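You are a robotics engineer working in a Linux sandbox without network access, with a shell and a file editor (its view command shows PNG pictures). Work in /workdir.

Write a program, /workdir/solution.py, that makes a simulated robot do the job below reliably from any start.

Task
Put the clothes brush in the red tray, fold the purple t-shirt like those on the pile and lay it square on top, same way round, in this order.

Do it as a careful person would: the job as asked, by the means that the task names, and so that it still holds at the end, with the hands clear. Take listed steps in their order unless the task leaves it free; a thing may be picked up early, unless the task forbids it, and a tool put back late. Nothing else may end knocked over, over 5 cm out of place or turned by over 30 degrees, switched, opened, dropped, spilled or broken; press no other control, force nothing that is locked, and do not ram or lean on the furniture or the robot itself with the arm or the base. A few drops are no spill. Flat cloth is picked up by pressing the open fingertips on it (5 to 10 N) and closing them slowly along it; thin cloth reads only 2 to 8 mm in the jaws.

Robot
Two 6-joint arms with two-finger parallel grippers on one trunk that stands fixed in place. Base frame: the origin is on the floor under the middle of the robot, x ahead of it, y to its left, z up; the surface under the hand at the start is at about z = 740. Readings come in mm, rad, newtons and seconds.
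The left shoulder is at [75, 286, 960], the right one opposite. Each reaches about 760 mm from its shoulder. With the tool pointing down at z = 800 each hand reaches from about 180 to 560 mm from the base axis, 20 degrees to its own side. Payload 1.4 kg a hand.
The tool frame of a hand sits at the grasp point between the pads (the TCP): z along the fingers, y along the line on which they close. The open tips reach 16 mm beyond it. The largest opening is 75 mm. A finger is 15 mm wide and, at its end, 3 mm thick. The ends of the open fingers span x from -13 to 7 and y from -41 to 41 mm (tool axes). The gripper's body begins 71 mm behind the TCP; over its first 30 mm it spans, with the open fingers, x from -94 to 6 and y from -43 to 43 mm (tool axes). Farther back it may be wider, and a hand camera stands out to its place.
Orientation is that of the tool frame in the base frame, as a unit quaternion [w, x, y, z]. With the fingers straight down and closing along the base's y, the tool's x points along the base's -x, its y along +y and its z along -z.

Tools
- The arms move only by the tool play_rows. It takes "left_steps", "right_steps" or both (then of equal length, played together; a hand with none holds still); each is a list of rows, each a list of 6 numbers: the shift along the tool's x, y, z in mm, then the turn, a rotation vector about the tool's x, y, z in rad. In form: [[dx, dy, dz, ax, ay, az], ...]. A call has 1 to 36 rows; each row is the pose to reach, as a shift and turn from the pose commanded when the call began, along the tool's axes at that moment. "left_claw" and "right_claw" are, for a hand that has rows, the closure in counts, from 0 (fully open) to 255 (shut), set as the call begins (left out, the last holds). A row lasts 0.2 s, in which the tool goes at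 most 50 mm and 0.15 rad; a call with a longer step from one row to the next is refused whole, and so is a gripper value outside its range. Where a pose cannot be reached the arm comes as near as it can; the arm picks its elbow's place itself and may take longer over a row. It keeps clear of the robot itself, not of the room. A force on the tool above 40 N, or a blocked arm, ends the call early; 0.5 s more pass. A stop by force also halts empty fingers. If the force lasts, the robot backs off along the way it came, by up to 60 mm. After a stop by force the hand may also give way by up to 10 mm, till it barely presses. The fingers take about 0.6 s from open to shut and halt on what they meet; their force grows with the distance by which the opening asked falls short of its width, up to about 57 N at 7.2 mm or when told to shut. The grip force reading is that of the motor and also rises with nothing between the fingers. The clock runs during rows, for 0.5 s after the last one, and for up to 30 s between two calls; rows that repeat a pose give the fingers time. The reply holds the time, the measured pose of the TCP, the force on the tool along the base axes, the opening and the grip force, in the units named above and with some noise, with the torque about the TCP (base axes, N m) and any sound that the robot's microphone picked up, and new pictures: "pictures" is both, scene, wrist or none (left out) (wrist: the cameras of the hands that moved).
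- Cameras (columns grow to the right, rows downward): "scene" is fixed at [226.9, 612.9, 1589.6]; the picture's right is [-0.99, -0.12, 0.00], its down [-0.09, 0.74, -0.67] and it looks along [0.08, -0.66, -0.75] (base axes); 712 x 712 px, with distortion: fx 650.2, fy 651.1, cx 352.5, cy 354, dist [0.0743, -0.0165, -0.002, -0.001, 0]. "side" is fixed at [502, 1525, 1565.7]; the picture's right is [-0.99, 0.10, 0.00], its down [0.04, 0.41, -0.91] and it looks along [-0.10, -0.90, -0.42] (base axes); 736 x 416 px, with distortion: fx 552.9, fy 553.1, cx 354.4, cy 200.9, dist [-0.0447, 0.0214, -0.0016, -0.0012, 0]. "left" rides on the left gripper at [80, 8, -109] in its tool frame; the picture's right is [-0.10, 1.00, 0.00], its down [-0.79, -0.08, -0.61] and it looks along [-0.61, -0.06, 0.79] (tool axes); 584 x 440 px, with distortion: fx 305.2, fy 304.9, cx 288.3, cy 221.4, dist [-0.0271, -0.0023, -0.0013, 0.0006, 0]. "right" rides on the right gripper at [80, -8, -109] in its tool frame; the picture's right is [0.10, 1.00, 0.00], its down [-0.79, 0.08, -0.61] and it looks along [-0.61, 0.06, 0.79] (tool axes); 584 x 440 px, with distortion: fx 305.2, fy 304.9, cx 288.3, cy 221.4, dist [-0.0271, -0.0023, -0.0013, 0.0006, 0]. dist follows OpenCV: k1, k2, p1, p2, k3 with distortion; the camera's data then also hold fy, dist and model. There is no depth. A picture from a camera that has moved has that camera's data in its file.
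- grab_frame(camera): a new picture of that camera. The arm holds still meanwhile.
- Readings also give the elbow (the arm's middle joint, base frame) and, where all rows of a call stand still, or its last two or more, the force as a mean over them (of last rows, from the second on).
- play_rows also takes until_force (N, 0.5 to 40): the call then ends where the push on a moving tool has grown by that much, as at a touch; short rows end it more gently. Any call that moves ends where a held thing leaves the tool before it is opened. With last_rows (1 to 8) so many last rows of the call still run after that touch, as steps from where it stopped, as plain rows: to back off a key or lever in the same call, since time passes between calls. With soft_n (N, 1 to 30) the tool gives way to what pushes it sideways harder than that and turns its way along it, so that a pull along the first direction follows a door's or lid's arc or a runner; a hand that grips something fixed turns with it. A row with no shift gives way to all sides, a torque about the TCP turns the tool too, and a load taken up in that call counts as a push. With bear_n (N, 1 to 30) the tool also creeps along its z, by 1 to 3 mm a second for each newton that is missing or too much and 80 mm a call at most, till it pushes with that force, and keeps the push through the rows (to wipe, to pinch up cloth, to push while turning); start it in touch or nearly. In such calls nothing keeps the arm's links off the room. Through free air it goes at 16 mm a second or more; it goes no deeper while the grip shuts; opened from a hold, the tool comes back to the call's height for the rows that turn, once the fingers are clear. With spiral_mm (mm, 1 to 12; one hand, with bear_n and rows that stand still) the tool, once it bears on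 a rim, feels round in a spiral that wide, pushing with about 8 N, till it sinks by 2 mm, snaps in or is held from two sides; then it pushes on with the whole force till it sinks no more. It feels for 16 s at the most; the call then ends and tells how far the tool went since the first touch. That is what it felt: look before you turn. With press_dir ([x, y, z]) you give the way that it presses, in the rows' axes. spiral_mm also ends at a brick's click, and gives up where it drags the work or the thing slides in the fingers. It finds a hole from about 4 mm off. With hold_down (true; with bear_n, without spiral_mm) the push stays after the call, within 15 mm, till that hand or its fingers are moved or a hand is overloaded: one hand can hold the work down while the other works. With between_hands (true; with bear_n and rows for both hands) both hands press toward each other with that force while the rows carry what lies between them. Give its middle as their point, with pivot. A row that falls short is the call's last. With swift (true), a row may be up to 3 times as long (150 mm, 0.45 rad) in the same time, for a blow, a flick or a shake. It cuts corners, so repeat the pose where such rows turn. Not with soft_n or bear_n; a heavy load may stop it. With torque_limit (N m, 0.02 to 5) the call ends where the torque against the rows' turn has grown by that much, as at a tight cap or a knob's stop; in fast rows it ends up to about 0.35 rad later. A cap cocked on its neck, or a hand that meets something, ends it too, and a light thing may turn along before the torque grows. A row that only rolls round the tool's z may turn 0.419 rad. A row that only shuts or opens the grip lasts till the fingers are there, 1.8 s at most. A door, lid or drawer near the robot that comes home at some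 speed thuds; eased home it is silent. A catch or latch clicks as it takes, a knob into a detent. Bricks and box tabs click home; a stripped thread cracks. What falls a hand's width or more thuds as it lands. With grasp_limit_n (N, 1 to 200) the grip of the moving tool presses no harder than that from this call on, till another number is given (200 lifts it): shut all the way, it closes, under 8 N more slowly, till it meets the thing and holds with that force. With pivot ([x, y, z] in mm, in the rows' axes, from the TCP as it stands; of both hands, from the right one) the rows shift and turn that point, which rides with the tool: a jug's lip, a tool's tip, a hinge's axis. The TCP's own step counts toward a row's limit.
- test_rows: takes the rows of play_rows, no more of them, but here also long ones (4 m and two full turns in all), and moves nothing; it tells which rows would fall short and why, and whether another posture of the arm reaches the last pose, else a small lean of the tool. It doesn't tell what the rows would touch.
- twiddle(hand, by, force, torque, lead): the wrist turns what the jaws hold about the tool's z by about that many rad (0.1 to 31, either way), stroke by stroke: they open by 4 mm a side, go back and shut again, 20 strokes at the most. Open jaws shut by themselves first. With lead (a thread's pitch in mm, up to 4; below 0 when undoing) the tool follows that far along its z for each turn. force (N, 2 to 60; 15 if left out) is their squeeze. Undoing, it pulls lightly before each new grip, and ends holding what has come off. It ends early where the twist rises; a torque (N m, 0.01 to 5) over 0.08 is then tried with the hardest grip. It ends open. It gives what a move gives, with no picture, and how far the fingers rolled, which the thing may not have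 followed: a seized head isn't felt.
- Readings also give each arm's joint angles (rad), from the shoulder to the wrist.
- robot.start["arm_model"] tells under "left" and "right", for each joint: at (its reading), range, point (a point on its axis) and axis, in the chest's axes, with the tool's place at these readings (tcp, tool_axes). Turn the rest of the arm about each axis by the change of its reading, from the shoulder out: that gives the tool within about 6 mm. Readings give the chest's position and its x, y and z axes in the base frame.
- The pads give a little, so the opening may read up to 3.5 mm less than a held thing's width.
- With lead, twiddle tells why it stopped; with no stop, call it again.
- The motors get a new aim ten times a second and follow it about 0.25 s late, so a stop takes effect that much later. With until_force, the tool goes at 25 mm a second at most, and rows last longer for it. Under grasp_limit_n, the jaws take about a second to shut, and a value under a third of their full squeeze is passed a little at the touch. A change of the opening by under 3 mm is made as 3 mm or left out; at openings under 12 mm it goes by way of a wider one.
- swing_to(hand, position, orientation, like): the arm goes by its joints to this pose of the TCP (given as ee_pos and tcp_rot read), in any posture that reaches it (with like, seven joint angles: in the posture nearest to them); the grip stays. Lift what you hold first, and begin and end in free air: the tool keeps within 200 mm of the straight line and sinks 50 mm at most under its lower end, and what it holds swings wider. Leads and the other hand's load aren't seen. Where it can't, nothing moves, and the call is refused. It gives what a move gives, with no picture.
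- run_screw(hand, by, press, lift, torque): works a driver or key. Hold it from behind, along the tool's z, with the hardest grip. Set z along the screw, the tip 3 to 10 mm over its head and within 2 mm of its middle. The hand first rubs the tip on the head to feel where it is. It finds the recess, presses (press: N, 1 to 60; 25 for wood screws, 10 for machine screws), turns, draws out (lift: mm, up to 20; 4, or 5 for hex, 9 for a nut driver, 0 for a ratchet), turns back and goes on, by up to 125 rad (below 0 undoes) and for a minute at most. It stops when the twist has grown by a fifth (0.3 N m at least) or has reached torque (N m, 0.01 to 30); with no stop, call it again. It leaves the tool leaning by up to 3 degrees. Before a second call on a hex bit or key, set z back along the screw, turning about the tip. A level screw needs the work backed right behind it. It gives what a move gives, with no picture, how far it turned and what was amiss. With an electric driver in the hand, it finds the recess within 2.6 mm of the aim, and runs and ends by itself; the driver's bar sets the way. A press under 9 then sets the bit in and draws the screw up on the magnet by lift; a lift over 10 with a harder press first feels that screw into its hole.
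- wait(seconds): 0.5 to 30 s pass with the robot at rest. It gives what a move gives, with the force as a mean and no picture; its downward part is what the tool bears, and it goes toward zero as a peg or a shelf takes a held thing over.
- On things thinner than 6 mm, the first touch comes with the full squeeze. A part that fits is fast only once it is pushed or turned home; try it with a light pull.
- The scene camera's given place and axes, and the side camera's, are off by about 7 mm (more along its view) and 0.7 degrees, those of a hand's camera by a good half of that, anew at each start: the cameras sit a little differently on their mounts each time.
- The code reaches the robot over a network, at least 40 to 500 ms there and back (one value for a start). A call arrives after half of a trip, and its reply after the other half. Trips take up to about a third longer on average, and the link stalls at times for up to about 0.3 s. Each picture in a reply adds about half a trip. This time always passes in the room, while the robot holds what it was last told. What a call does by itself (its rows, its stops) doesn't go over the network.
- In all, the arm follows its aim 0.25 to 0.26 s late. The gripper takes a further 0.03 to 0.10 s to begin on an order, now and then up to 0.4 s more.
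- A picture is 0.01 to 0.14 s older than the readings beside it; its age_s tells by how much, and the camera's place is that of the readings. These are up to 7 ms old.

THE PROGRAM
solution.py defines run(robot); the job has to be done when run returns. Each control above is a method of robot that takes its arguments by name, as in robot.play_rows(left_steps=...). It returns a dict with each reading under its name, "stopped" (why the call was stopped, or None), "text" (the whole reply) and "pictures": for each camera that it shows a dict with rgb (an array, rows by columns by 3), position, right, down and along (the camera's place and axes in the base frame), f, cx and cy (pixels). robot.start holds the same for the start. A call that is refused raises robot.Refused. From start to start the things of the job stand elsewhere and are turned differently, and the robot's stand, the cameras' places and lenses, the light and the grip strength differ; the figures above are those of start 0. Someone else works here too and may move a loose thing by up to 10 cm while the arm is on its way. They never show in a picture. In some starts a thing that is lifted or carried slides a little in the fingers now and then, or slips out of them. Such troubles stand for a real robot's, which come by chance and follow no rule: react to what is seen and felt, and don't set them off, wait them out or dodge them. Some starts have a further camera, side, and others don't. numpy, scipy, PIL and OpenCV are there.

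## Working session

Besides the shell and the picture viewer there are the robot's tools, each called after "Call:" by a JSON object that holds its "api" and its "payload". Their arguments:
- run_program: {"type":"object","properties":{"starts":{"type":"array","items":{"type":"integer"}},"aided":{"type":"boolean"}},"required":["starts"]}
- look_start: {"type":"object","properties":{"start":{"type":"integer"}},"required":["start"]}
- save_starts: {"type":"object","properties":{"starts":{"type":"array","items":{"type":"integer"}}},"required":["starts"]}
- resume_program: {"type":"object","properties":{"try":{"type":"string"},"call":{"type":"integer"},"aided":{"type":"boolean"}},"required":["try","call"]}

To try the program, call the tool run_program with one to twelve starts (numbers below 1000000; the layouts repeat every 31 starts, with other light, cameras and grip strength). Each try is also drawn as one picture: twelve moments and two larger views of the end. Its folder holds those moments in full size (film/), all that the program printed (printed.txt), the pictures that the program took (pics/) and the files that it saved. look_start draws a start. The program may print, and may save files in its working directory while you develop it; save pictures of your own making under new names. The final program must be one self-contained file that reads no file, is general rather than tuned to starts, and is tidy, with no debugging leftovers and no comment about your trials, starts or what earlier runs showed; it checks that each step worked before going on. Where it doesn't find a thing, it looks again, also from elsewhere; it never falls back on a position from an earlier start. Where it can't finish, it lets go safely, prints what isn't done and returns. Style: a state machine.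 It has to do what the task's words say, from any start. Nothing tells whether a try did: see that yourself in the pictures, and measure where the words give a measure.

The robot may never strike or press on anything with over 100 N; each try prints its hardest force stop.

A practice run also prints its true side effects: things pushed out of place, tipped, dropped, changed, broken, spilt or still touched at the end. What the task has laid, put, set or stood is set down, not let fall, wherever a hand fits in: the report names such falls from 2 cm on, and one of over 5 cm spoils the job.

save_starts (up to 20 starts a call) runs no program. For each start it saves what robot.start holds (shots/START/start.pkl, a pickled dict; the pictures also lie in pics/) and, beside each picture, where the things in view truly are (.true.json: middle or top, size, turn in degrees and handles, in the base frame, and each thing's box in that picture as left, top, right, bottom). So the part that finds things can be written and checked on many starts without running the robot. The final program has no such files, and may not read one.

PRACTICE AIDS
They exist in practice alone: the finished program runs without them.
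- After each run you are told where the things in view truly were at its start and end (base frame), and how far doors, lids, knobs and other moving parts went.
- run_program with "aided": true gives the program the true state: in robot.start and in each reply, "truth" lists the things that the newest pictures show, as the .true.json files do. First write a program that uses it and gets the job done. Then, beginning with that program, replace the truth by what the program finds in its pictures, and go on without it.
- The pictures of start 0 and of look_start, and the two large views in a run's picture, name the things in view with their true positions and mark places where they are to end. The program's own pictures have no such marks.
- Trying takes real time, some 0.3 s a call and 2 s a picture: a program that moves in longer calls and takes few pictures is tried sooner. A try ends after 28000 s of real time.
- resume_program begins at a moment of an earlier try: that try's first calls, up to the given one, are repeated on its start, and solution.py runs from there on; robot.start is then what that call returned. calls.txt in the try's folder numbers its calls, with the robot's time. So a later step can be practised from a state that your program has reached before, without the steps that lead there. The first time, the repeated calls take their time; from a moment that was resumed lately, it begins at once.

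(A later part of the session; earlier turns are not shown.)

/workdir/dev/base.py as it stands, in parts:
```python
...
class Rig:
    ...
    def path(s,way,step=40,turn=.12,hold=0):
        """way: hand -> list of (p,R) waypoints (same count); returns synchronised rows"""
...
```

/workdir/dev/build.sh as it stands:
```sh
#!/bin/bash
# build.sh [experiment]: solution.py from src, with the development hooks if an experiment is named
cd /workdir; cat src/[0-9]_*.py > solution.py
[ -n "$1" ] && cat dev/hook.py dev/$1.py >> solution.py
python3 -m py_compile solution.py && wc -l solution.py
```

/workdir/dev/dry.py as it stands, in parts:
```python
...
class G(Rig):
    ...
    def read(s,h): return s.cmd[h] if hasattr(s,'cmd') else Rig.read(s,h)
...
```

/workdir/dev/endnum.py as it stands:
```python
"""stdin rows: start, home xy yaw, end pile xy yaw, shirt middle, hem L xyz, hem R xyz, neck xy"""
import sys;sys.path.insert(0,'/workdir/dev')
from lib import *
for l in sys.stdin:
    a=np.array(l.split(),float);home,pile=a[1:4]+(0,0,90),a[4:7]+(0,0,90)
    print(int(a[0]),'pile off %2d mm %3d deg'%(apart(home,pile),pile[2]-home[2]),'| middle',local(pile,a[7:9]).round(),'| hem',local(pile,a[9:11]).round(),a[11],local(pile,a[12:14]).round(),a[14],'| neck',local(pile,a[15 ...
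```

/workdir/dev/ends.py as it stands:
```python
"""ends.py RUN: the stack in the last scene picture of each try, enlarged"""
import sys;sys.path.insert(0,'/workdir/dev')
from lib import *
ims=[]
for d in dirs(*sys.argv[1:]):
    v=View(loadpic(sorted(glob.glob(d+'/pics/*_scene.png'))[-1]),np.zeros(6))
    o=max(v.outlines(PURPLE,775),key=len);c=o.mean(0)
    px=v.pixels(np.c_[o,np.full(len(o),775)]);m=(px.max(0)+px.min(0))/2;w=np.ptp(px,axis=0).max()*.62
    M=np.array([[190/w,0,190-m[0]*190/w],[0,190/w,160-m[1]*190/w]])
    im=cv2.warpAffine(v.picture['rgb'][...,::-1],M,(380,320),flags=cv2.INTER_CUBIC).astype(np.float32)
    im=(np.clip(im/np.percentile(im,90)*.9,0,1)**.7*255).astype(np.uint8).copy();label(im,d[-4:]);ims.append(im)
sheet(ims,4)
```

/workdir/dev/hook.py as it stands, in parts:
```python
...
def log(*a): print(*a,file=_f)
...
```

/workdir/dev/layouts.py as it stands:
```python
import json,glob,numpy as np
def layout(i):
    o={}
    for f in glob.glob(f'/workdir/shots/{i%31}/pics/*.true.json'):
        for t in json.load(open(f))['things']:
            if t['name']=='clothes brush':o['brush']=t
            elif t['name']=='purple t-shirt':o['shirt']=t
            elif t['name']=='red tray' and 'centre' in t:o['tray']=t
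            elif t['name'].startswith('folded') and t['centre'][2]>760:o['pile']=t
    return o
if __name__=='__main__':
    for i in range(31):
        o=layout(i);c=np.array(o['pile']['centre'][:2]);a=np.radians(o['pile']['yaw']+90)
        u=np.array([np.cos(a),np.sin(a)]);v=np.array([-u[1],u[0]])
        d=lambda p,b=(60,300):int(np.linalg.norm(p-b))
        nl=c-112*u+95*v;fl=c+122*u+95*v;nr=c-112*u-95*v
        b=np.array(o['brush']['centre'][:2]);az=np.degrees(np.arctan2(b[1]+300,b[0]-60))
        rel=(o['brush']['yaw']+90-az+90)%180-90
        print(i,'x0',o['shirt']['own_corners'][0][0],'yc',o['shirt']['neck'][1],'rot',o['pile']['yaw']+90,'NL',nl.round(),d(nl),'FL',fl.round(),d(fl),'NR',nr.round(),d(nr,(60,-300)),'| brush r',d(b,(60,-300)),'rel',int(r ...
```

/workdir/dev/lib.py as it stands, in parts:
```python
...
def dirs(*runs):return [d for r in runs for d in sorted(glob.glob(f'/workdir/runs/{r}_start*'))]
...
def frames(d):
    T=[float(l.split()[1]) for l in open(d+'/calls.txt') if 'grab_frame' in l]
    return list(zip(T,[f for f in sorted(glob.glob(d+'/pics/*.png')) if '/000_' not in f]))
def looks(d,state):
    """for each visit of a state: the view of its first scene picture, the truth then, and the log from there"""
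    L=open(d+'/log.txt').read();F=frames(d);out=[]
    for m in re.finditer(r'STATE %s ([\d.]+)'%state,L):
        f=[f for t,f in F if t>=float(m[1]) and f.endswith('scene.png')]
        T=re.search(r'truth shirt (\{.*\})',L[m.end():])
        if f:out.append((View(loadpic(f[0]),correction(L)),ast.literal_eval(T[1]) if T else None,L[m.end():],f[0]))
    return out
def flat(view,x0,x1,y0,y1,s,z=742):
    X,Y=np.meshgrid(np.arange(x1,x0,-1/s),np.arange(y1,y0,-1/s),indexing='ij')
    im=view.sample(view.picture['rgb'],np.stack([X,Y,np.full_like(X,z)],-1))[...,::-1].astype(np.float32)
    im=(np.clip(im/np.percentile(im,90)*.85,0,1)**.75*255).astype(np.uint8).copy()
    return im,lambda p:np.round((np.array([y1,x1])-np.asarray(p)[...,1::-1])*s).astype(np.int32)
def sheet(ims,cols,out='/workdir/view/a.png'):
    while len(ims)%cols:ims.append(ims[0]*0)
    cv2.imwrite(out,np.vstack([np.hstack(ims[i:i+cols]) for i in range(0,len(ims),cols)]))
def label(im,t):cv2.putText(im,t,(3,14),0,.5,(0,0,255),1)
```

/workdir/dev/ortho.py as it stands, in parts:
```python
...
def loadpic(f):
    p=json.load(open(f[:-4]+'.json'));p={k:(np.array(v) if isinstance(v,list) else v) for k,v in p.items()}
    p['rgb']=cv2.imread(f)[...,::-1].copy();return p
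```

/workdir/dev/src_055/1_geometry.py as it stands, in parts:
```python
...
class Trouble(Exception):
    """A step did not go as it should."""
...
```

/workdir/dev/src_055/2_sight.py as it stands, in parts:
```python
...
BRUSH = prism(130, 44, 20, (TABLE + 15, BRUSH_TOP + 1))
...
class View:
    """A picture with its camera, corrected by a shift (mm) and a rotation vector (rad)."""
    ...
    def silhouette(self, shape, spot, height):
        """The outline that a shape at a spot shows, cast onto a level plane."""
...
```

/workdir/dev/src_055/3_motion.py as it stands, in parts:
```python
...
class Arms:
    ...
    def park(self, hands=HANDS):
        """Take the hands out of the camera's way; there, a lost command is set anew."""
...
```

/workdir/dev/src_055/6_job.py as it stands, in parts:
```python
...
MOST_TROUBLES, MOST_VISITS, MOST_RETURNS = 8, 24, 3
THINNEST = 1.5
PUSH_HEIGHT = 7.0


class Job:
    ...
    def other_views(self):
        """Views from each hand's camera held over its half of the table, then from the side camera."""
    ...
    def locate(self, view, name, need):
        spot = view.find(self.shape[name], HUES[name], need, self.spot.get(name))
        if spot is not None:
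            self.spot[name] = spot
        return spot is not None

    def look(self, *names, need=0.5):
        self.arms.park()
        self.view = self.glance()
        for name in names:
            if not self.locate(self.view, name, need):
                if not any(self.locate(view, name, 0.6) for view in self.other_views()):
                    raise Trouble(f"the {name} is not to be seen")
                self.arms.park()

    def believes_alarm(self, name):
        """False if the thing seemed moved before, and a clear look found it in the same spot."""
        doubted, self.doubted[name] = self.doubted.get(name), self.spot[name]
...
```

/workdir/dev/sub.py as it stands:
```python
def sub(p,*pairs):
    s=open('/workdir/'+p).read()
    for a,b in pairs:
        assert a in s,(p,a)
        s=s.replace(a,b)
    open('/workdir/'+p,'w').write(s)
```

```bash
cd /workdir; for d in runs/056*; do echo $d; sed -n '/STATE let_go/,$p' $d/log.txt | grep "truth clothes\|^find \['brush\|TROUBLE\|grip<take" | cut -c1-110 | tr '\n' '|'; echo; done; cat > /tmp/t.py <<'E'
import sys;sys.path.insert(0,'/workdir/dev')
from lib import *
ims=[]
for d in dirs(sys.argv[1]):
    L=open(d+'/log.txt').read();lk=looks(d,'find_brush')
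    tr=np.array(re.search(r"find \['tray'\] \[(.*?)\]",L)[1].split(),float)
    for view,T,l,f in lk[-3:]:
        im,px=flat(view,tr[0]-130,tr[0]+130,tr[1]-140,tr[1]+90,1.1,765)
        m=re.search(r"find \['brush'\] \[(.*?)\]",l)
        if m:cv2.polylines(im,[px(view.silhouette(BRUSH,np.array(m[1].split(),float),765))],True,(0,255,0),1)
        label(im,d[-4:]);ims.append(im)
sheet(ims,6)
E
python3 /tmp/t.py 056
```

```text
runs/056_start2201
find ['brush'] [331.9 199.4   2.3] 1.0|   truth clothes brush [332.0, 198.0, 757.0] 2.0 0|find ['brush'] [328.  199.    2.3] 1.0|[49] grip<take_brush<brush_to_tray<g rows=1 t=138.5 real=2 stop=None|find ['brush'] [311.3 292.8  -0.8] 1.0|   truth clothes brush [313.0, 294.0, 761.0] 0.0 0|
runs/056_start2202
find ['brush'] [ 613.7 -340.9   34.7] 1.0|   truth clothes brush [614.0, -346.0, 757.0] 214.0 0|find ['brush'] [ 623.7 -345.1   34.6] 1.0|[33] grip<take_brush<pass_brush<g rows=1 t=78.1 real=2 stop=None|find ['brush'] [361.2  19.1  26.8] 1.0|   truth clothes brush [362.0, 20.0, 760.0] 206.0 0|find ['brush'] [365.   20.   25.6] 1.0|[42] grip<take_brush<brush_to_tray<<module> rows=1 t=101.6 real=8 stop=None|find ['brush'] [330.2 351.6   5.3] 1.0|   truth clothes brush [330.0, 351.0, 757.0] 185.0 0|find ['brush'] [328.1 353.7   5. ] 1.0|[51] grip<take_brush<brush_to_tray<g rows=1 t=119.0 real=2 stop=None|find ['brush'] [309.2 444.9  -1.2] 1.0|   truth clothes brush [312.0, 446.0, 761.0] 179.0 0|
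runs/056_start2203
find ['brush'] [326.8 177.2 -15.4] 0.57|   truth clothes brush [326.0, 175.0, 761.0] -13.0 74|find ['brush'] [316.4 160.4 -13.6] 0.52|[43] grip<take_brush<brush_to_tray<g rows=1 t=118.6 real=6 stop=None|find ['brush'] [313.9 290.9  -0.5] 1.0|   truth clothes brush [313.0, 295.0, 761.0] 0.0 0|
runs/056_start2204
find ['brush'] [331.5 205.9   9. ] 0.53|   truth clothes brush [331.0, 202.0, 761.0] 189.0 74|find ['brush'] [329.6 188.2   8.4] 0.53|[44] grip<take_brush<brush_to_tray<g rows=1 t=95.5 real=2 stop=None|TROUBLE brush_to_tray the move was stopped: stopped in row 1 (left hand): the held thing left the tool; the co|find ['brush'] [330.2 189.6   7.6] 0.57|   truth clothes brush [330.0, 191.0, 762.0] -85.0 90|find ['brush'] None 0.49|[52] grip<take_brush<brush_to_tray<g rows=1 t=109.8 real=2 stop=None|find ['brush'] [310.8 284.3   0.7] 0.59|   truth clothes brush [312.0, 291.0, 766.0] 265.0 90|
runs/056_start2205
find ['brush'] [333.9 215.2   2.3] 0.51|   truth clothes brush [330.0, 207.0, 761.0] 183.0 74|find ['brush'] [330.5 188.2   1.1] 0.53|[43] grip<take_brush<brush_to_tray<g rows=1 t=103.2 real=3 stop=None|find ['brush'] [310.  293.   -0.4] 1.0|   truth clothes brush [308.0, 294.0, 761.0] 180.0 0|
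runs/056_start2206
find ['brush'] [317.3 440.6  22.1] 0.6|   truth clothes brush [318.0, 432.0, 765.0] 21.0 74|
runs/056_start2207
find ['brush'] [314.  192.8  -8.6] 1.0|   truth clothes brush [313.0, 194.0, 757.0] -9.0 0|find ['brush'] [311.1 190.4  -9. ] 1.0|[43] grip<take_brush<brush_to_tray<g rows=1 t=117.0 real=3 stop=None|find ['brush'] [312.1 288.2  -0.9] 1.0|   truth clothes brush [313.0, 292.0, 761.0] -1.0 0|
runs/056_start2208
find ['brush'] [337.3 270.9 206.7] 0.58|   truth clothes brush [339.0, 267.0, 758.0] 24.0 178|find ['brush'] [334.7 265.6 205.5] 0.76|[43] grip<take_brush<brush_to_tray<g rows=1 t=118.0 real=4 stop=None|find ['brush'] [298.3 386.2 367.4] 0.56|   truth clothes brush [306.0, 392.0, 761.0] -2.0 180|Traceback (most recent call last):
  File "/tmp/t.py", line 12, in <module>
    sheet(ims,6)
    ~~~~~^^^^^^^
  File "/workdir/dev/lib.py", line 27, in sheet
    cv2.imwrite(out,np.vstack([np.hstack(ims[i:i+cols]) for i in range(0,len(ims),cols)]))
                    ~~~~~~~~~^^^^^^^^^^^^^^^^^^^^^^^^^^^^^^^^^^^^^^^^^^^^^^^^^^^^^^^^^^^^
    return _nx.concatenate(arrs, 0, dtype=dtype, casting=casting)
           ~~~~~~~~~~~~~~~^^^^^^^^^^^^^^^^^^^^^^^^^^^^^^^^^^^^^^^
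ValueError: all the input array dimensions except for the concatenation axis must match exactly, but along dimension 1, the array at index 0 has size 1518 and the array at index 2 has size 1521
```

View /workdir/view/a.png

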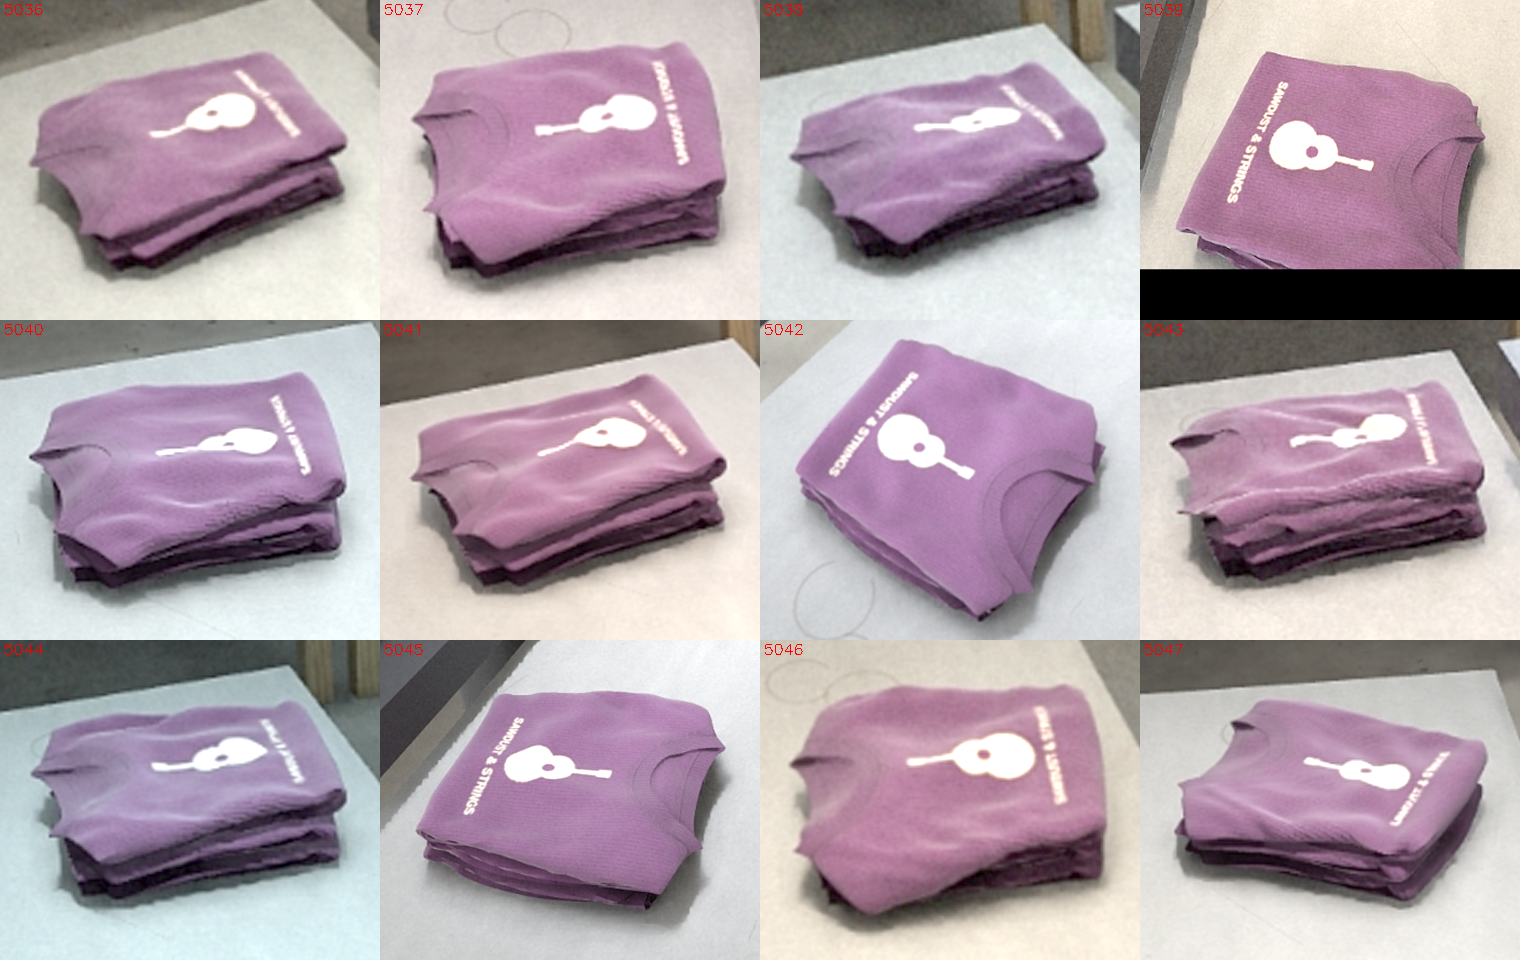

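```bash
cd /workdir; python3 - <<'E'
import sys;sys.path.insert(0,'dev')
from sub import sub
sub('src/6_job.py',("""        for name in names:
            if not self.locate(self.view, name, need):
                if not any(self.locate(view, name, 0.6) for view in self.other_views()):
                    raise Trouble(f"the {name} is not to be seen")
                self.arms.park()
""","""        for name in names:
            found = (self.locate(self.view, name, need)
                     or any(self.locate(view, name, 0.6) for view in self.other_views())
                     or name == "brush" and self.locate(self.view, name, TIPPED_BRUSH_SHARE))
            self.arms.park()
            if not found:
                raise Trouble(f"the {name} is not to be seen")
"""),("THINNEST = 1.5\n","THINNEST = 1.5\nTIPPED_BRUSH_SHARE = 0.3\n"))
E
grep -n "def park" -A14 src/3_motion.py | head -5
cat > /tmp/t.py <<'E'
import sys;sys.path.insert(0,'/workdir/dev')
from lib import *
ims=[]
for d in dirs(sys.argv[1])[2:]:
    L=open(d+'/log.txt').read();lk=looks(d,'find_brush')
    tr=np.array(re.search(r"find \['tray'\] \[(.*?)\]",L)[1].split(),float).round()
    for view,T,l,f in lk[-2:]:
        im,px=flat(view,tr[0]-120,tr[0]+120,tr[1]-160,tr[1]+80,1,765)
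        m=re.search(r"find \['brush'\] \[(.*?)\]",l)
        if m:cv2.polylines(im,[px(view.silhouette(BRUSH,np.array(m[1].split(),float),765))],True,(0,255,0),1)
        label(im,d[-4:]);ims.append(im)
sheet(ims,6)
E
python3 /tmp/t.py 056
```

```text
13:def parking_pose(hand, eye):
14-    """A pose out to the hand's own side that hides the least of the table from the camera."""
15-    table = np.array([(x, y, TABLE) for x in range(190, 780, 50) for y in range(-600, 500, 50)])
16-    poses = [(np.r_[at(np.r_[ARM_BASE[hand], SIDE[hand] * heading], radius), 920], facing(SIDE[hand] * heading, 10))
17-             for heading, radius in ((85, 270), (100, 270), (115, 400), (130, 420))]
```

View /workdir/view/a.png

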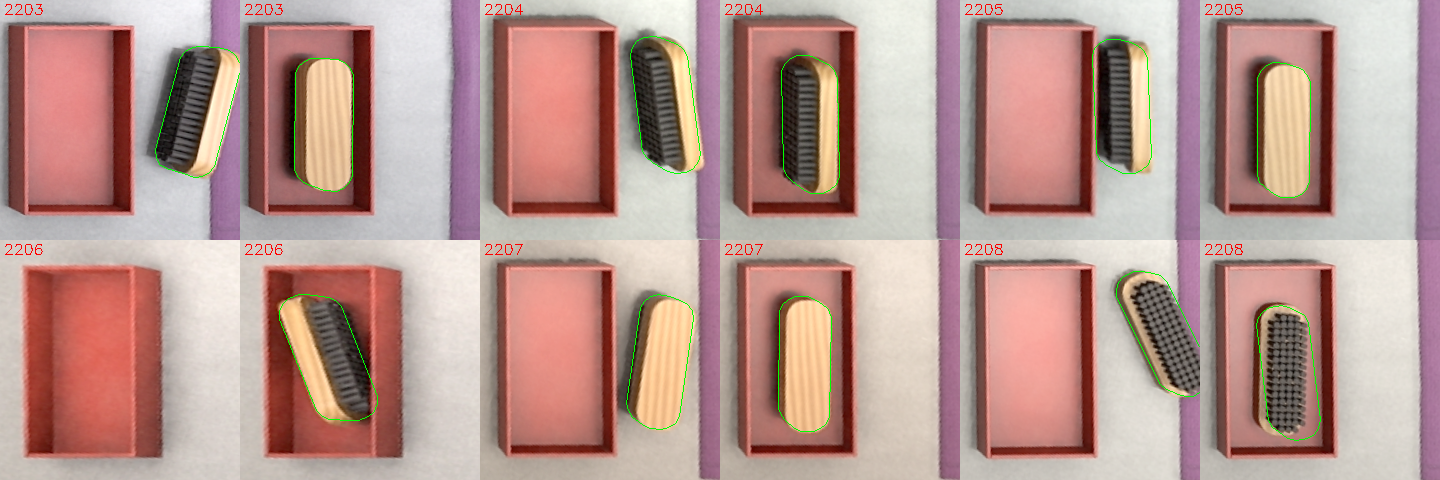

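```bash
cd /workdir; grep -H "^overhang" runs/04[5-7]*/log.txt runs/050*/log.txt | awk '$2>18{print}' | cut -c1-50; dev/build.sh exp039; timeout 500 python3 dev/fake.py 2>&1 | grep -v "^t \|Done\.$"; dev/build.sh; cp solution.py dev/clean_057.py; rm -rf dev/src_057; cp -r src dev/src_057; awk 'length>120' solution.py
```

```text
runs/045_start2122/log.txt:overhang 22.05066658087
runs/046_start2132/log.txt:overhang 25.18221815584
runs/046_start2133/log.txt:overhang 18.63784571476
runs/046_start2134/log.txt:overhang 20.71354965858
runs/046_start2138/log.txt:overhang 18.76957793856
runs/047_start2144/log.txt:overhang 18.06337406466
runs/047_start2144/log.txt:overhang 19.03600526807
runs/047_start2148/log.txt:overhang 19.06298588844
runs/050_start5003/log.txt:overhang 22.35607520361
1446 solution.py
      pass_brush right not clear [ 576. -342.  815.] pile [ 452. -374.   14.]
1339 solution.py
```

Call:
{"api": "run_program", "payload": {"starts": [5048,5049,5050,5051,5052,5053,5054,5055,5056,5057,5058,5059]}}

```text
start 5048: the program ran to its end; ended at 234 s after 122 calls; force stops 0; side effects: none; picture: runs/057_start5048/film.png
truly, at the start (base frame, mm): clothes brush middle [693.0, -445.0, 757.0], turned 32.0 degrees; red tray top [315.0, 295.0, 744.0], turned -90.0 degrees; purple t-shirt middle [444.0, -40.0, 742.0], its own corners (two of the hem, then the upper outer ends) [[184.0, 142.0, 742.0], [184.0, -222.0, 743.0], [571.0, -315.0, 743.0], [571.0, 234.0, 743.0]], the middle of its top edge [668.0, -40.0, 742.0], 100% lying open; folded purple t-shirt middle [324.0, -458.0, 771.0], turned -86.0 degrees; folded purple t-shirt middle [324.0, -452.0, 750.0], turned -89.0 degrees; red tray middle [315.0, 295.0, 754.0], turned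 -90.0 degrees
truly, at the end (base frame, mm): clothes brush middle [314.0, 296.0, 761.0], turned 90.0 degrees; red tray top [315.0, 295.0, 744.0], turned -90.0 degrees; purple t-shirt middle [342.0, -444.0, 795.0], its own corners (two of the hem, then the upper outer ends) [[451.0, -396.0, 786.0], [429.0, -447.0, 791.0], [412.0, -389.0, 804.0], [398.0, -485.0, 795.0]], the middle of its top edge [463.0, -436.0, 783.0], 26% lying open; folded purple t-shirt middle [348.0, -444.0, 771.0], turned -88.0 degrees; folded purple t-shirt middle [346.0, -448.0, 750.0], turned -89.0 degrees; red tray middle [315.0, 295.0, 754.0], turned -90.0 degrees
Done.

start 5049: the program ran to its end; ended at 238 s after 123 calls; force stops 0; side effects: none; picture: runs/057_start5049/film.png
truly, at the start (base frame, mm): clothes brush middle [686.0, -221.0, 757.0], turned -138.0 degrees; red tray top [315.0, 445.0, 744.0], turned -90.0 degrees; purple t-shirt middle [444.0, 110.0, 742.0], its own corners (two of the hem, then the upper outer ends) [[184.0, 292.0, 742.0], [184.0, -72.0, 743.0], [571.0, -165.0, 743.0], [571.0, 384.0, 743.0]], the middle of its top edge [668.0, 110.0, 742.0], 100% lying open; red tray middle [315.0, 445.0, 754.0], turned -90.0 degrees; folded purple t-shirt middle [368.0, -321.0, 771.0], turned -92.0 degrees; folded purple t-shirt middle [365.0, -320.0, 750.0], turned -95.0 degrees
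truly, at the end (base frame, mm): clothes brush middle [316.0, 445.0, 761.0], turned -91.0 degrees; red tray top [315.0, 445.0, 744.0], turned -90.0 degrees; purple t-shirt middle [364.0, -317.0, 795.0], its own corners (two of the hem, then the upper outer ends) [[469.0, -290.0, 798.0], [463.0, -364.0, 786.0], [440.0, -298.0, 790.0], [423.0, -373.0, 799.0]], the middle of its top edge [484.0, -326.0, 783.0], 26% lying open; red tray middle [315.0, 445.0, 754.0], turned -90.0 degrees; folded purple t-shirt middle [367.0, -313.0, 771.0], turned -95.0 degrees; folded purple t-shirt middle [364.0, -321.0, 750.0], turned -96.0 degrees
Done.

start 5050: the program ran to its end; ended at 271 s after 125 calls; force stops 0; side effects: none; picture: runs/057_start5050/film.png
truly, at the start (base frame, mm): clothes brush middle [631.0, -391.0, 757.0], turned 55.0 degrees; red tray top [315.0, 345.0, 744.0], turned -90.0 degrees; purple t-shirt middle [444.0, 10.0, 742.0], its own corners (two of the hem, then the upper outer ends) [[184.0, 192.0, 742.0], [184.0, -172.0, 743.0], [571.0, -265.0, 743.0], [571.0, 284.0, 743.0]], the middle of its top edge [668.0, 10.0, 742.0], 100% lying open; folded purple t-shirt middle [310.0, -350.0, 771.0], turned -91.0 degrees; folded purple t-shirt middle [307.0, -348.0, 750.0], turned -93.0 degrees; red tray middle [315.0, 345.0, 754.0], turned -90.0 degrees
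truly, at the end (base frame, mm): clothes brush middle [322.0, 350.0, 761.0], turned 91.0 degrees; red tray top [315.0, 345.0, 744.0], turned -90.0 degrees; purple t-shirt middle [311.0, -339.0, 794.0], its own corners (two of the hem, then the upper outer ends) [[425.0, -332.0, 786.0], [408.0, -350.0, 790.0], [375.0, -288.0, 800.0], [385.0, -390.0, 800.0]], the middle of its top edge [430.0, -345.0, 785.0], 25% lying open; folded purple t-shirt middle [318.0, -337.0, 771.0], turned -93.0 degrees; folded purple t-shirt middle [314.0, -345.0, 750.0], turned -95.0 degrees; red tray middle [315.0, 345.0, 754.0], turned -90.0 degrees
Done.

start 5051: the program ran to its end; ended at 267 s after 145 calls; force stops 0; side effects: none; picture: runs/057_start5051/film.png
truly, at the start (base frame, mm): clothes brush middle [582.0, -345.0, 757.0], turned -12.0 degrees; red tray top [315.0, 345.0, 744.0], turned -90.0 degrees; purple t-shirt middle [444.0, 10.0, 742.0], its own corners (two of the hem, then the upper outer ends) [[184.0, 192.0, 742.0], [184.0, -172.0, 743.0], [571.0, -265.0, 743.0], [571.0, 284.0, 743.0]], the middle of its top edge [668.0, 10.0, 742.0], 100% lying open; folded purple t-shirt middle [324.0, -419.0, 771.0], turned -82.0 degrees; folded purple t-shirt middle [324.0, -411.0, 750.0], turned -85.0 degrees; red tray middle [315.0, 345.0, 754.0], turned -90.0 degrees
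truly, at the end (base frame, mm): clothes brush middle [312.0, 346.0, 761.0], turned -90.0 degrees; red tray top [315.0, 345.0, 744.0], turned -90.0 degrees; purple t-shirt middle [345.0, -403.0, 794.0], its own corners (two of the hem, then the upper outer ends) [[457.0, -359.0, 786.0], [435.0, -417.0, 806.0], [400.0, -355.0, 795.0], [433.0, -419.0, 802.0]], the middle of its top edge [460.0, -397.0, 785.0], 27% lying open; folded purple t-shirt middle [351.0, -403.0, 771.0], turned -85.0 degrees; folded purple t-shirt middle [352.0, -404.0, 750.0], turned -87.0 degrees; red tray middle [315.0, 345.0, 754.0], turned -90.0 degrees
pass_brush: the move was stopped: stopped in row 3 (right hand): the held thing left the tool; the commanded pose is now the measured one
brush_to_tray: the move was stopped: stopped in row 3 (left hand): the held thing left the tool; the commanded pose is now the measured one
Done.

start 5052: the program ran to its end; ended at 250 s after 121 calls; force stops 0; side effects: none; picture: runs/057_start5052/film.png
truly, at the start (base frame, mm): clothes brush middle [662.0, -455.0, 757.0], turned -54.0 degrees; red tray top [315.0, 245.0, 744.0], turned -90.0 degrees; purple t-shirt middle [444.0, -90.0, 742.0], its own corners (two of the hem, then the upper outer ends) [[184.0, 92.0, 742.0], [184.0, -272.0, 743.0], [571.0, -365.0, 743.0], [571.0, 184.0, 743.0]], the middle of its top edge [668.0, -90.0, 742.0], 100% lying open; folded purple t-shirt middle [411.0, -516.0, 771.0], turned -74.0 degrees; red tray middle [315.0, 245.0, 754.0], turned -90.0 degrees; folded purple t-shirt middle [410.0, -507.0, 750.0], turned -77.0 degrees
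truly, at the end (base frame, mm): clothes brush middle [315.0, 243.0, 761.0], turned -89.0 degrees; red tray top [315.0, 245.0, 744.0], turned -90.0 degrees; purple t-shirt middle [406.0, -509.0, 793.0], its own corners (two of the hem, then the upper outer ends) [[511.0, -407.0, 789.0], [519.0, -539.0, 787.0], [457.0, -468.0, 797.0], [488.0, -519.0, 791.0]], the middle of its top edge [520.0, -476.0, 783.0], 28% lying open; folded purple t-shirt middle [407.0, -502.0, 771.0], turned -77.0 degrees; folded purple t-shirt middle [411.0, -502.0, 750.0], turned -77.0 degrees; red tray middle [315.0, 245.0, 754.0], turned -90.0 degrees
Done.

start 5053: the program ran to its end; ended at 301 s after 130 calls; force stops 0; side effects: none; picture: runs/057_start5053/film.png
truly, at the start (base frame, mm): clothes brush middle [711.0, -438.0, 757.0], turned -27.0 degrees; red tray top [315.0, 295.0, 744.0], turned -90.0 degrees; purple t-shirt middle [444.0, -40.0, 742.0], its own corners (two of the hem, then the upper outer ends) [[184.0, 142.0, 742.0], [184.0, -222.0, 743.0], [571.0, -315.0, 743.0], [571.0, 234.0, 743.0]], the middle of its top edge [668.0, -40.0, 742.0], 100% lying open; folded purple t-shirt middle [428.0, -477.0, 771.0], turned -96.0 degrees; red tray middle [315.0, 295.0, 754.0], turned -90.0 degrees; folded purple t-shirt middle [425.0, -478.0, 750.0], turned -99.0 degrees
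truly, at the end (base frame, mm): clothes brush middle [314.0, 295.0, 761.0], turned -90.0 degrees; red tray top [315.0, 295.0, 744.0], turned -90.0 degrees; purple t-shirt middle [414.0, -468.0, 794.0], its own corners (two of the hem, then the upper outer ends) [[521.0, -461.0, 799.0], [509.0, -499.0, 793.0], [488.0, -434.0, 798.0], [467.0, -522.0, 790.0]], the middle of its top edge [533.0, -493.0, 783.0], 26% lying open; folded purple t-shirt middle [420.0, -464.0, 771.0], turned -100.0 degrees; folded purple t-shirt middle [418.0, -475.0, 750.0], turned -100.0 degrees; red tray middle [315.0, 295.0, 754.0], turned -90.0 degrees
Done.

start 5054: the program ran to its end; ended at 258 s after 123 calls; force stops 0; side effects: none; picture: runs/057_start5054/film.png
truly, at the start (base frame, mm): clothes brush middle [625.0, -345.0, 757.0], turned 123.0 degrees; red tray top [315.0, 445.0, 744.0], turned -90.0 degrees; purple t-shirt middle [444.0, 110.0, 742.0], its own corners (two of the hem, then the upper outer ends) [[184.0, 292.0, 742.0], [184.0, -72.0, 743.0], [571.0, -165.0, 743.0], [571.0, 384.0, 743.0]], the middle of its top edge [668.0, 110.0, 742.0], 100% lying open; red tray middle [315.0, 445.0, 754.0], turned -90.0 degrees; folded purple t-shirt middle [356.0, -301.0, 771.0], turned -107.0 degrees; folded purple t-shirt middle [355.0, -299.0, 750.0], turned -109.0 degrees
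truly, at the end (base frame, mm): clothes brush middle [318.0, 449.0, 761.0], turned 90.0 degrees; red tray top [315.0, 445.0, 744.0], turned -90.0 degrees; purple t-shirt middle [351.0, -297.0, 793.0], its own corners (two of the hem, then the upper outer ends) [[490.0, -236.0, 786.0], [443.0, -344.0, 791.0], [420.0, -291.0, 788.0], [393.0, -366.0, 803.0]], the middle of its top edge [469.0, -326.0, 782.0], 28% lying open; red tray middle [315.0, 445.0, 754.0], turned -90.0 degrees; folded purple t-shirt middle [356.0, -297.0, 771.0], turned -108.0 degrees; folded purple t-shirt middle [352.0, -298.0, 750.0], turned -111.0 degrees
Done.

start 5055: the program ran to its end; ended at 262 s after 122 calls; force stops 0; side effects: none; picture: runs/057_start5055/film.png
truly, at the start (base frame, mm): clothes brush middle [612.0, -432.0, 757.0], turned -29.0 degrees; red tray top [315.0, 295.0, 744.0], turned -90.0 degrees; purple t-shirt middle [444.0, -40.0, 742.0], its own corners (two of the hem, then the upper outer ends) [[184.0, 142.0, 742.0], [184.0, -222.0, 743.0], [571.0, -315.0, 743.0], [571.0, 234.0, 743.0]], the middle of its top edge [668.0, -40.0, 742.0], 100% lying open; folded purple t-shirt middle [348.0, -462.0, 771.0], turned -90.0 degrees; folded purple t-shirt middle [345.0, -459.0, 750.0], turned -92.0 degrees; red tray middle [315.0, 295.0, 754.0], turned -90.0 degrees
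truly, at the end (base frame, mm): clothes brush middle [314.0, 287.0, 761.0], turned -90.0 degrees; red tray top [315.0, 295.0, 744.0], turned -90.0 degrees; purple t-shirt middle [338.0, -442.0, 794.0], its own corners (two of the hem, then the upper outer ends) [[458.0, -380.0, 786.0], [451.0, -495.0, 786.0], [391.0, -393.0, 802.0], [397.0, -491.0, 795.0]], the middle of its top edge [456.0, -446.0, 783.0], 26% lying open; folded purple t-shirt middle [347.0, -445.0, 771.0], turned -91.0 degrees; folded purple t-shirt middle [344.0, -451.0, 750.0], turned -93.0 degrees; red tray middle [315.0, 295.0, 754.0], turned -90.0 degrees
Done.

start 5056: the program ran to its end; ended at 236 s after 122 calls; force stops 0; side effects: none; picture: runs/057_start5056/film.png
truly, at the start (base frame, mm): clothes brush middle [574.0, -418.0, 757.0], turned 133.0 degrees; red tray top [315.0, 295.0, 744.0], turned -90.0 degrees; purple t-shirt middle [444.0, -40.0, 742.0], its own corners (two of the hem, then the upper outer ends) [[184.0, 142.0, 742.0], [184.0, -222.0, 743.0], [571.0, -315.0, 743.0], [571.0, 234.0, 743.0]], the middle of its top edge [668.0, -40.0, 742.0], 100% lying open; red tray middle [315.0, 295.0, 754.0], turned -90.0 degrees; folded purple t-shirt middle [342.0, -473.0, 771.0], turned -92.0 degrees; folded purple t-shirt middle [339.0, -471.0, 750.0], turned -94.0 degrees
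truly, at the end (base frame, mm): clothes brush middle [315.0, 291.0, 761.0], turned 90.0 degrees; red tray top [315.0, 295.0, 744.0], turned -90.0 degrees; purple t-shirt middle [342.0, -466.0, 794.0], its own corners (two of the hem, then the upper outer ends) [[439.0, -451.0, 805.0], [430.0, -487.0, 805.0], [418.0, -435.0, 804.0], [400.0, -501.0, 791.0]], the middle of its top edge [458.0, -494.0, 782.0], 26% lying open; folded purple t-shirt middle [342.0, -457.0, 771.0], turned -95.0 degrees; folded purple t-shirt middle [339.0, -466.0, 750.0], turned -95.0 degrees; red tray middle [315.0, 295.0, 754.0], turned -90.0 degrees
Done.

start 5057: the program ran to its end; ended at 287 s after 122 calls; force stops 0; side effects: none; picture: runs/057_start5057/film.png
truly, at the start (base frame, mm): clothes brush middle [733.0, -397.0, 757.0], turned 52.0 degrees; red tray top [315.0, 295.0, 744.0], turned -90.0 degrees; purple t-shirt middle [444.0, -40.0, 742.0], its own corners (two of the hem, then the upper outer ends) [[184.0, 142.0, 742.0], [184.0, -222.0, 743.0], [571.0, -315.0, 743.0], [571.0, 234.0, 743.0]], the middle of its top edge [668.0, -40.0, 742.0], 100% lying open; folded purple t-shirt middle [336.0, -460.0, 771.0], turned -90.0 degrees; folded purple t-shirt middle [333.0, -457.0, 750.0], turned -93.0 degrees; red tray middle [315.0, 295.0, 754.0], turned -90.0 degrees
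truly, at the end (base frame, mm): clothes brush middle [311.0, 298.0, 761.0], turned 90.0 degrees; red tray top [315.0, 295.0, 744.0], turned -90.0 degrees; purple t-shirt middle [346.0, -451.0, 794.0], its own corners (two of the hem, then the upper outer ends) [[454.0, -453.0, 787.0], [445.0, -466.0, 788.0], [423.0, -397.0, 798.0], [407.0, -503.0, 793.0]], the middle of its top edge [469.0, -462.0, 783.0], 26% lying open; red tray middle [315.0, 295.0, 754.0], turned -90.0 degrees
Done.

start 5058: the program ran to its end; ended at 249 s after 122 calls; force stops 0; side effects: none; picture: runs/057_start5058/film.png
truly, at the start (base frame, mm): clothes brush middle [711.0, -270.0, 757.0], turned -105.0 degrees; red tray top [315.0, 445.0, 744.0], turned -90.0 degrees; purple t-shirt middle [444.0, 110.0, 742.0], its own corners (two of the hem, then the upper outer ends) [[184.0, 292.0, 742.0], [184.0, -72.0, 743.0], [571.0, -165.0, 743.0], [571.0, 384.0, 743.0]], the middle of its top edge [668.0, 110.0, 742.0], 100% lying open; folded purple t-shirt middle [394.0, -299.0, 771.0], turned -80.0 degrees; folded purple t-shirt middle [394.0, -289.0, 750.0], turned -83.0 degrees; red tray middle [315.0, 445.0, 754.0], turned -90.0 degrees
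truly, at the end (base frame, mm): clothes brush middle [325.0, 445.0, 761.0], turned -89.0 degrees; red tray top [315.0, 445.0, 744.0], turned -90.0 degrees; purple t-shirt middle [385.0, -297.0, 793.0], its own corners (two of the hem, then the upper outer ends) [[489.0, -244.0, 788.0], [497.0, -307.0, 787.0], [434.0, -265.0, 795.0], [454.0, -315.0, 798.0]], the middle of its top edge [506.0, -274.0, 783.0], 29% lying open; red tray middle [315.0, 445.0, 754.0], turned -90.0 degrees; folded purple t-shirt middle [394.0, -292.0, 771.0], turned -82.0 degrees; folded purple t-shirt middle [397.0, -288.0, 750.0], turned -83.0 degrees
Done.

start 5059: the program ran to its end; ended at 232 s after 122 calls; force stops 0; side effects: none; picture: runs/057_start5059/film.png
truly, at the start (base frame, mm): clothes brush middle [733.0, -392.0, 757.0], turned -43.0 degrees; red tray top [315.0, 295.0, 744.0], turned -90.0 degrees; purple t-shirt middle [444.0, -40.0, 742.0], its own corners (two of the hem, then the upper outer ends) [[184.0, 142.0, 742.0], [184.0, -222.0, 743.0], [571.0, -315.0, 743.0], [571.0, 234.0, 743.0]], the middle of its top edge [668.0, -40.0, 742.0], 100% lying open; folded purple t-shirt middle [350.0, -420.0, 771.0], turned -99.0 degrees; folded purple t-shirt middle [348.0, -424.0, 750.0], turned -102.0 degrees; red tray middle [315.0, 295.0, 754.0], turned -90.0 degrees
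truly, at the end (base frame, mm): clothes brush middle [319.0, 293.0, 761.0], turned -89.0 degrees; red tray top [315.0, 295.0, 744.0], turned -90.0 degrees; purple t-shirt middle [339.0, -397.0, 794.0], its own corners (two of the hem, then the upper outer ends) [[460.0, -398.0, 785.0], [439.0, -430.0, 788.0], [414.0, -357.0, 796.0], [405.0, -459.0, 791.0]], the middle of its top edge [456.0, -414.0, 786.0], 25% lying open; folded purple t-shirt middle [347.0, -405.0, 771.0], turned -101.0 degrees; folded purple t-shirt middle [343.0, -414.0, 750.0], turned -103.0 degrees; red tray middle [315.0, 295.0, 754.0], turned -90.0 degrees
Done.
```

```bash
cd /workdir; python3 dev/ends.py 057; python3 dev/endnum.py <<'E'
5048 324 -458 -86 348 -444 -88 342 -444 451 -396 786 429 -447 791 463 -436
5049 368 -321 -92 367 -313 -95 364 -317 469 -290 798 463 -364 786 484 -326
5050 310 -350 -91 318 -337 -93 311 -339 425 -332 786 408 -350 790 430 -345
5051 324 -419 -82 351 -403 -85 345 -403 457 -359 786 435 -417 806 460 -397
5052 411 -516 -74 407 -502 -77 406 -509 511 -407 789 519 -539 787 520 -476
5053 428 -477 -96 420 -464 -100 414 -468 521 -461 799 509 -499 793 533 -493
5054 356 -301 -107 356 -297 -108 351 -297 490 -236 786 443 -344 791 469 -326
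5055 348 -462 -90 347 -445 -91 338 -442 458 -380 786 451 -495 786 456 -446
5056 342 -473 -92 342 -457 -95 342 -466 439 -451 805 430 -487 805 458 -494
5058 394 -299 -80 394 -292 -82 385 -297 489 -244 788 497 -307 787 506 -274
5059 350 -420 -99 347 -405 -101 339 -397 460 -398 785 439 -430 788 456 -414
E
```

```text
5048 pile off 27 mm  -2 deg | middle [-6.  0.] | hem [105.  44.] 786.0 [81. -6.] 791.0 | neck [115.   4.]
5049 pile off  8 mm  -3 deg | middle [-3. -4.] | hem [100.  32.] 798.0 [100. -42.] 786.0 | neck [118.  -3.]
5050 pile off 15 mm  -2 deg | middle [-7. -2.] | hem [107.  11.] 786.0 [91. -8.] 790.0 | neck [112.  -2.]
5051 pile off 31 mm  -3 deg | middle [-6.  1.] | hem [109.  35.] 786.0 [ 82. -21.] 806.0 | neck [109.  -4.]
5052 pile off 14 mm  -3 deg | middle [-3. -7.] | hem [123.  69.] 789.0 [101. -61.] 787.0 | neck [116.  -0.]
5053 pile off 15 mm  -4 deg | middle [-5. -5.] | hem [99. 20.] 799.0 [ 94. -19.] 793.0 | neck [116.  -9.]
5054 pile off  4 mm  -1 deg | middle [-5. -2.] | hem [109.  99.] 786.0 [ 97. -18.] 791.0 | neck [116.   7.]
5055 pile off 17 mm  -1 deg | middle [-9.  3.] | hem [110.  67.] 786.0 [105. -48.] 786.0 | neck [109.   1.]
5056 pile off 16 mm  -3 deg | middle [ 1. -9.] | hem [96. 14.] 805.0 [ 90. -22.] 805.0 | neck [119. -27.]
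5058 pile off  7 mm  -2 deg | middle [-10.  -4.] | hem [101.  34.] 788.0 [100. -29.] 787.0 | neck [113.   2.]
5059 pile off 15 mm  -2 deg | middle [-9.  6.] | hem [110.  28.] 785.0 [95. -7.] 788.0 | neck [109.  12.]
```

View /workdir/view/a.png

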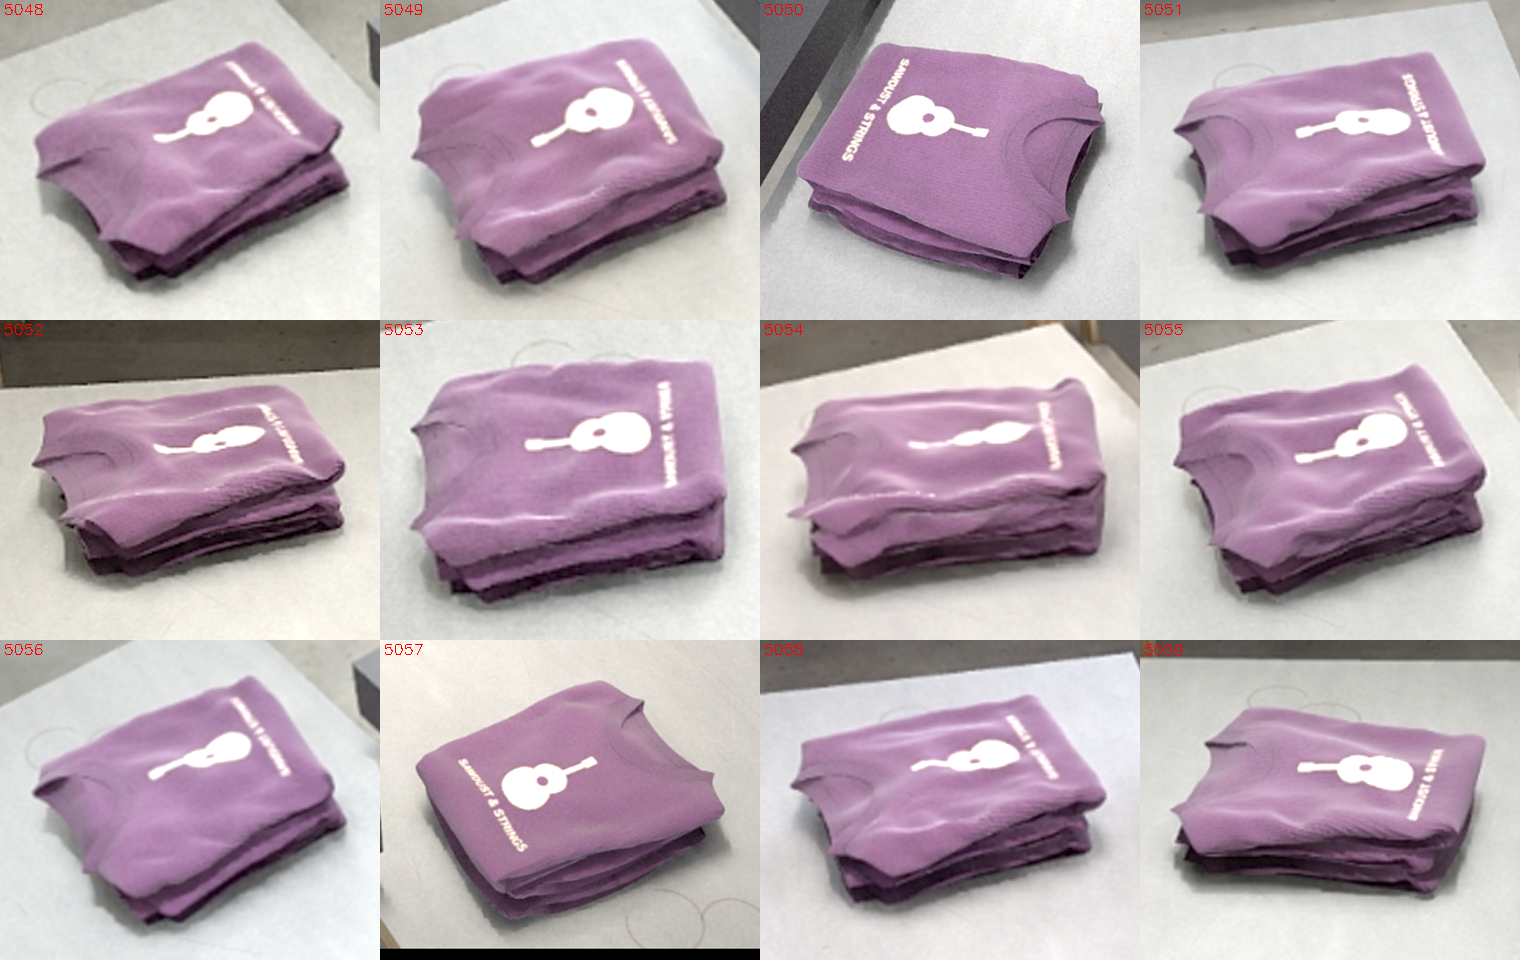

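```bash
cd /workdir; cat > /tmp/t.py <<'E'
import sys;sys.path.insert(0,'/workdir/dev')
from lib import *
d='/workdir/runs/057_start5056';F=[f for t,f in frames(d) if f.endswith('scene.png')];print(len(F))
ims=[]
for f in F[-9:-4]:
    v=View(loadpic(f),np.zeros(6));im,px=flat(v,150,750,-130,190,.8);label(im,f[-13:]);ims.append(cv2.resize(im,(256,480)))
v=View(loadpic(F[-1]),np.zeros(6));im,px=flat(v,180,520,-620,-300,1.4,795);ims.append(cv2.resize(im,(452,480)))
cv2.imwrite('view/a.png',np.hstack(ims))
E
python3 /tmp/t.py
```

```text
23
```

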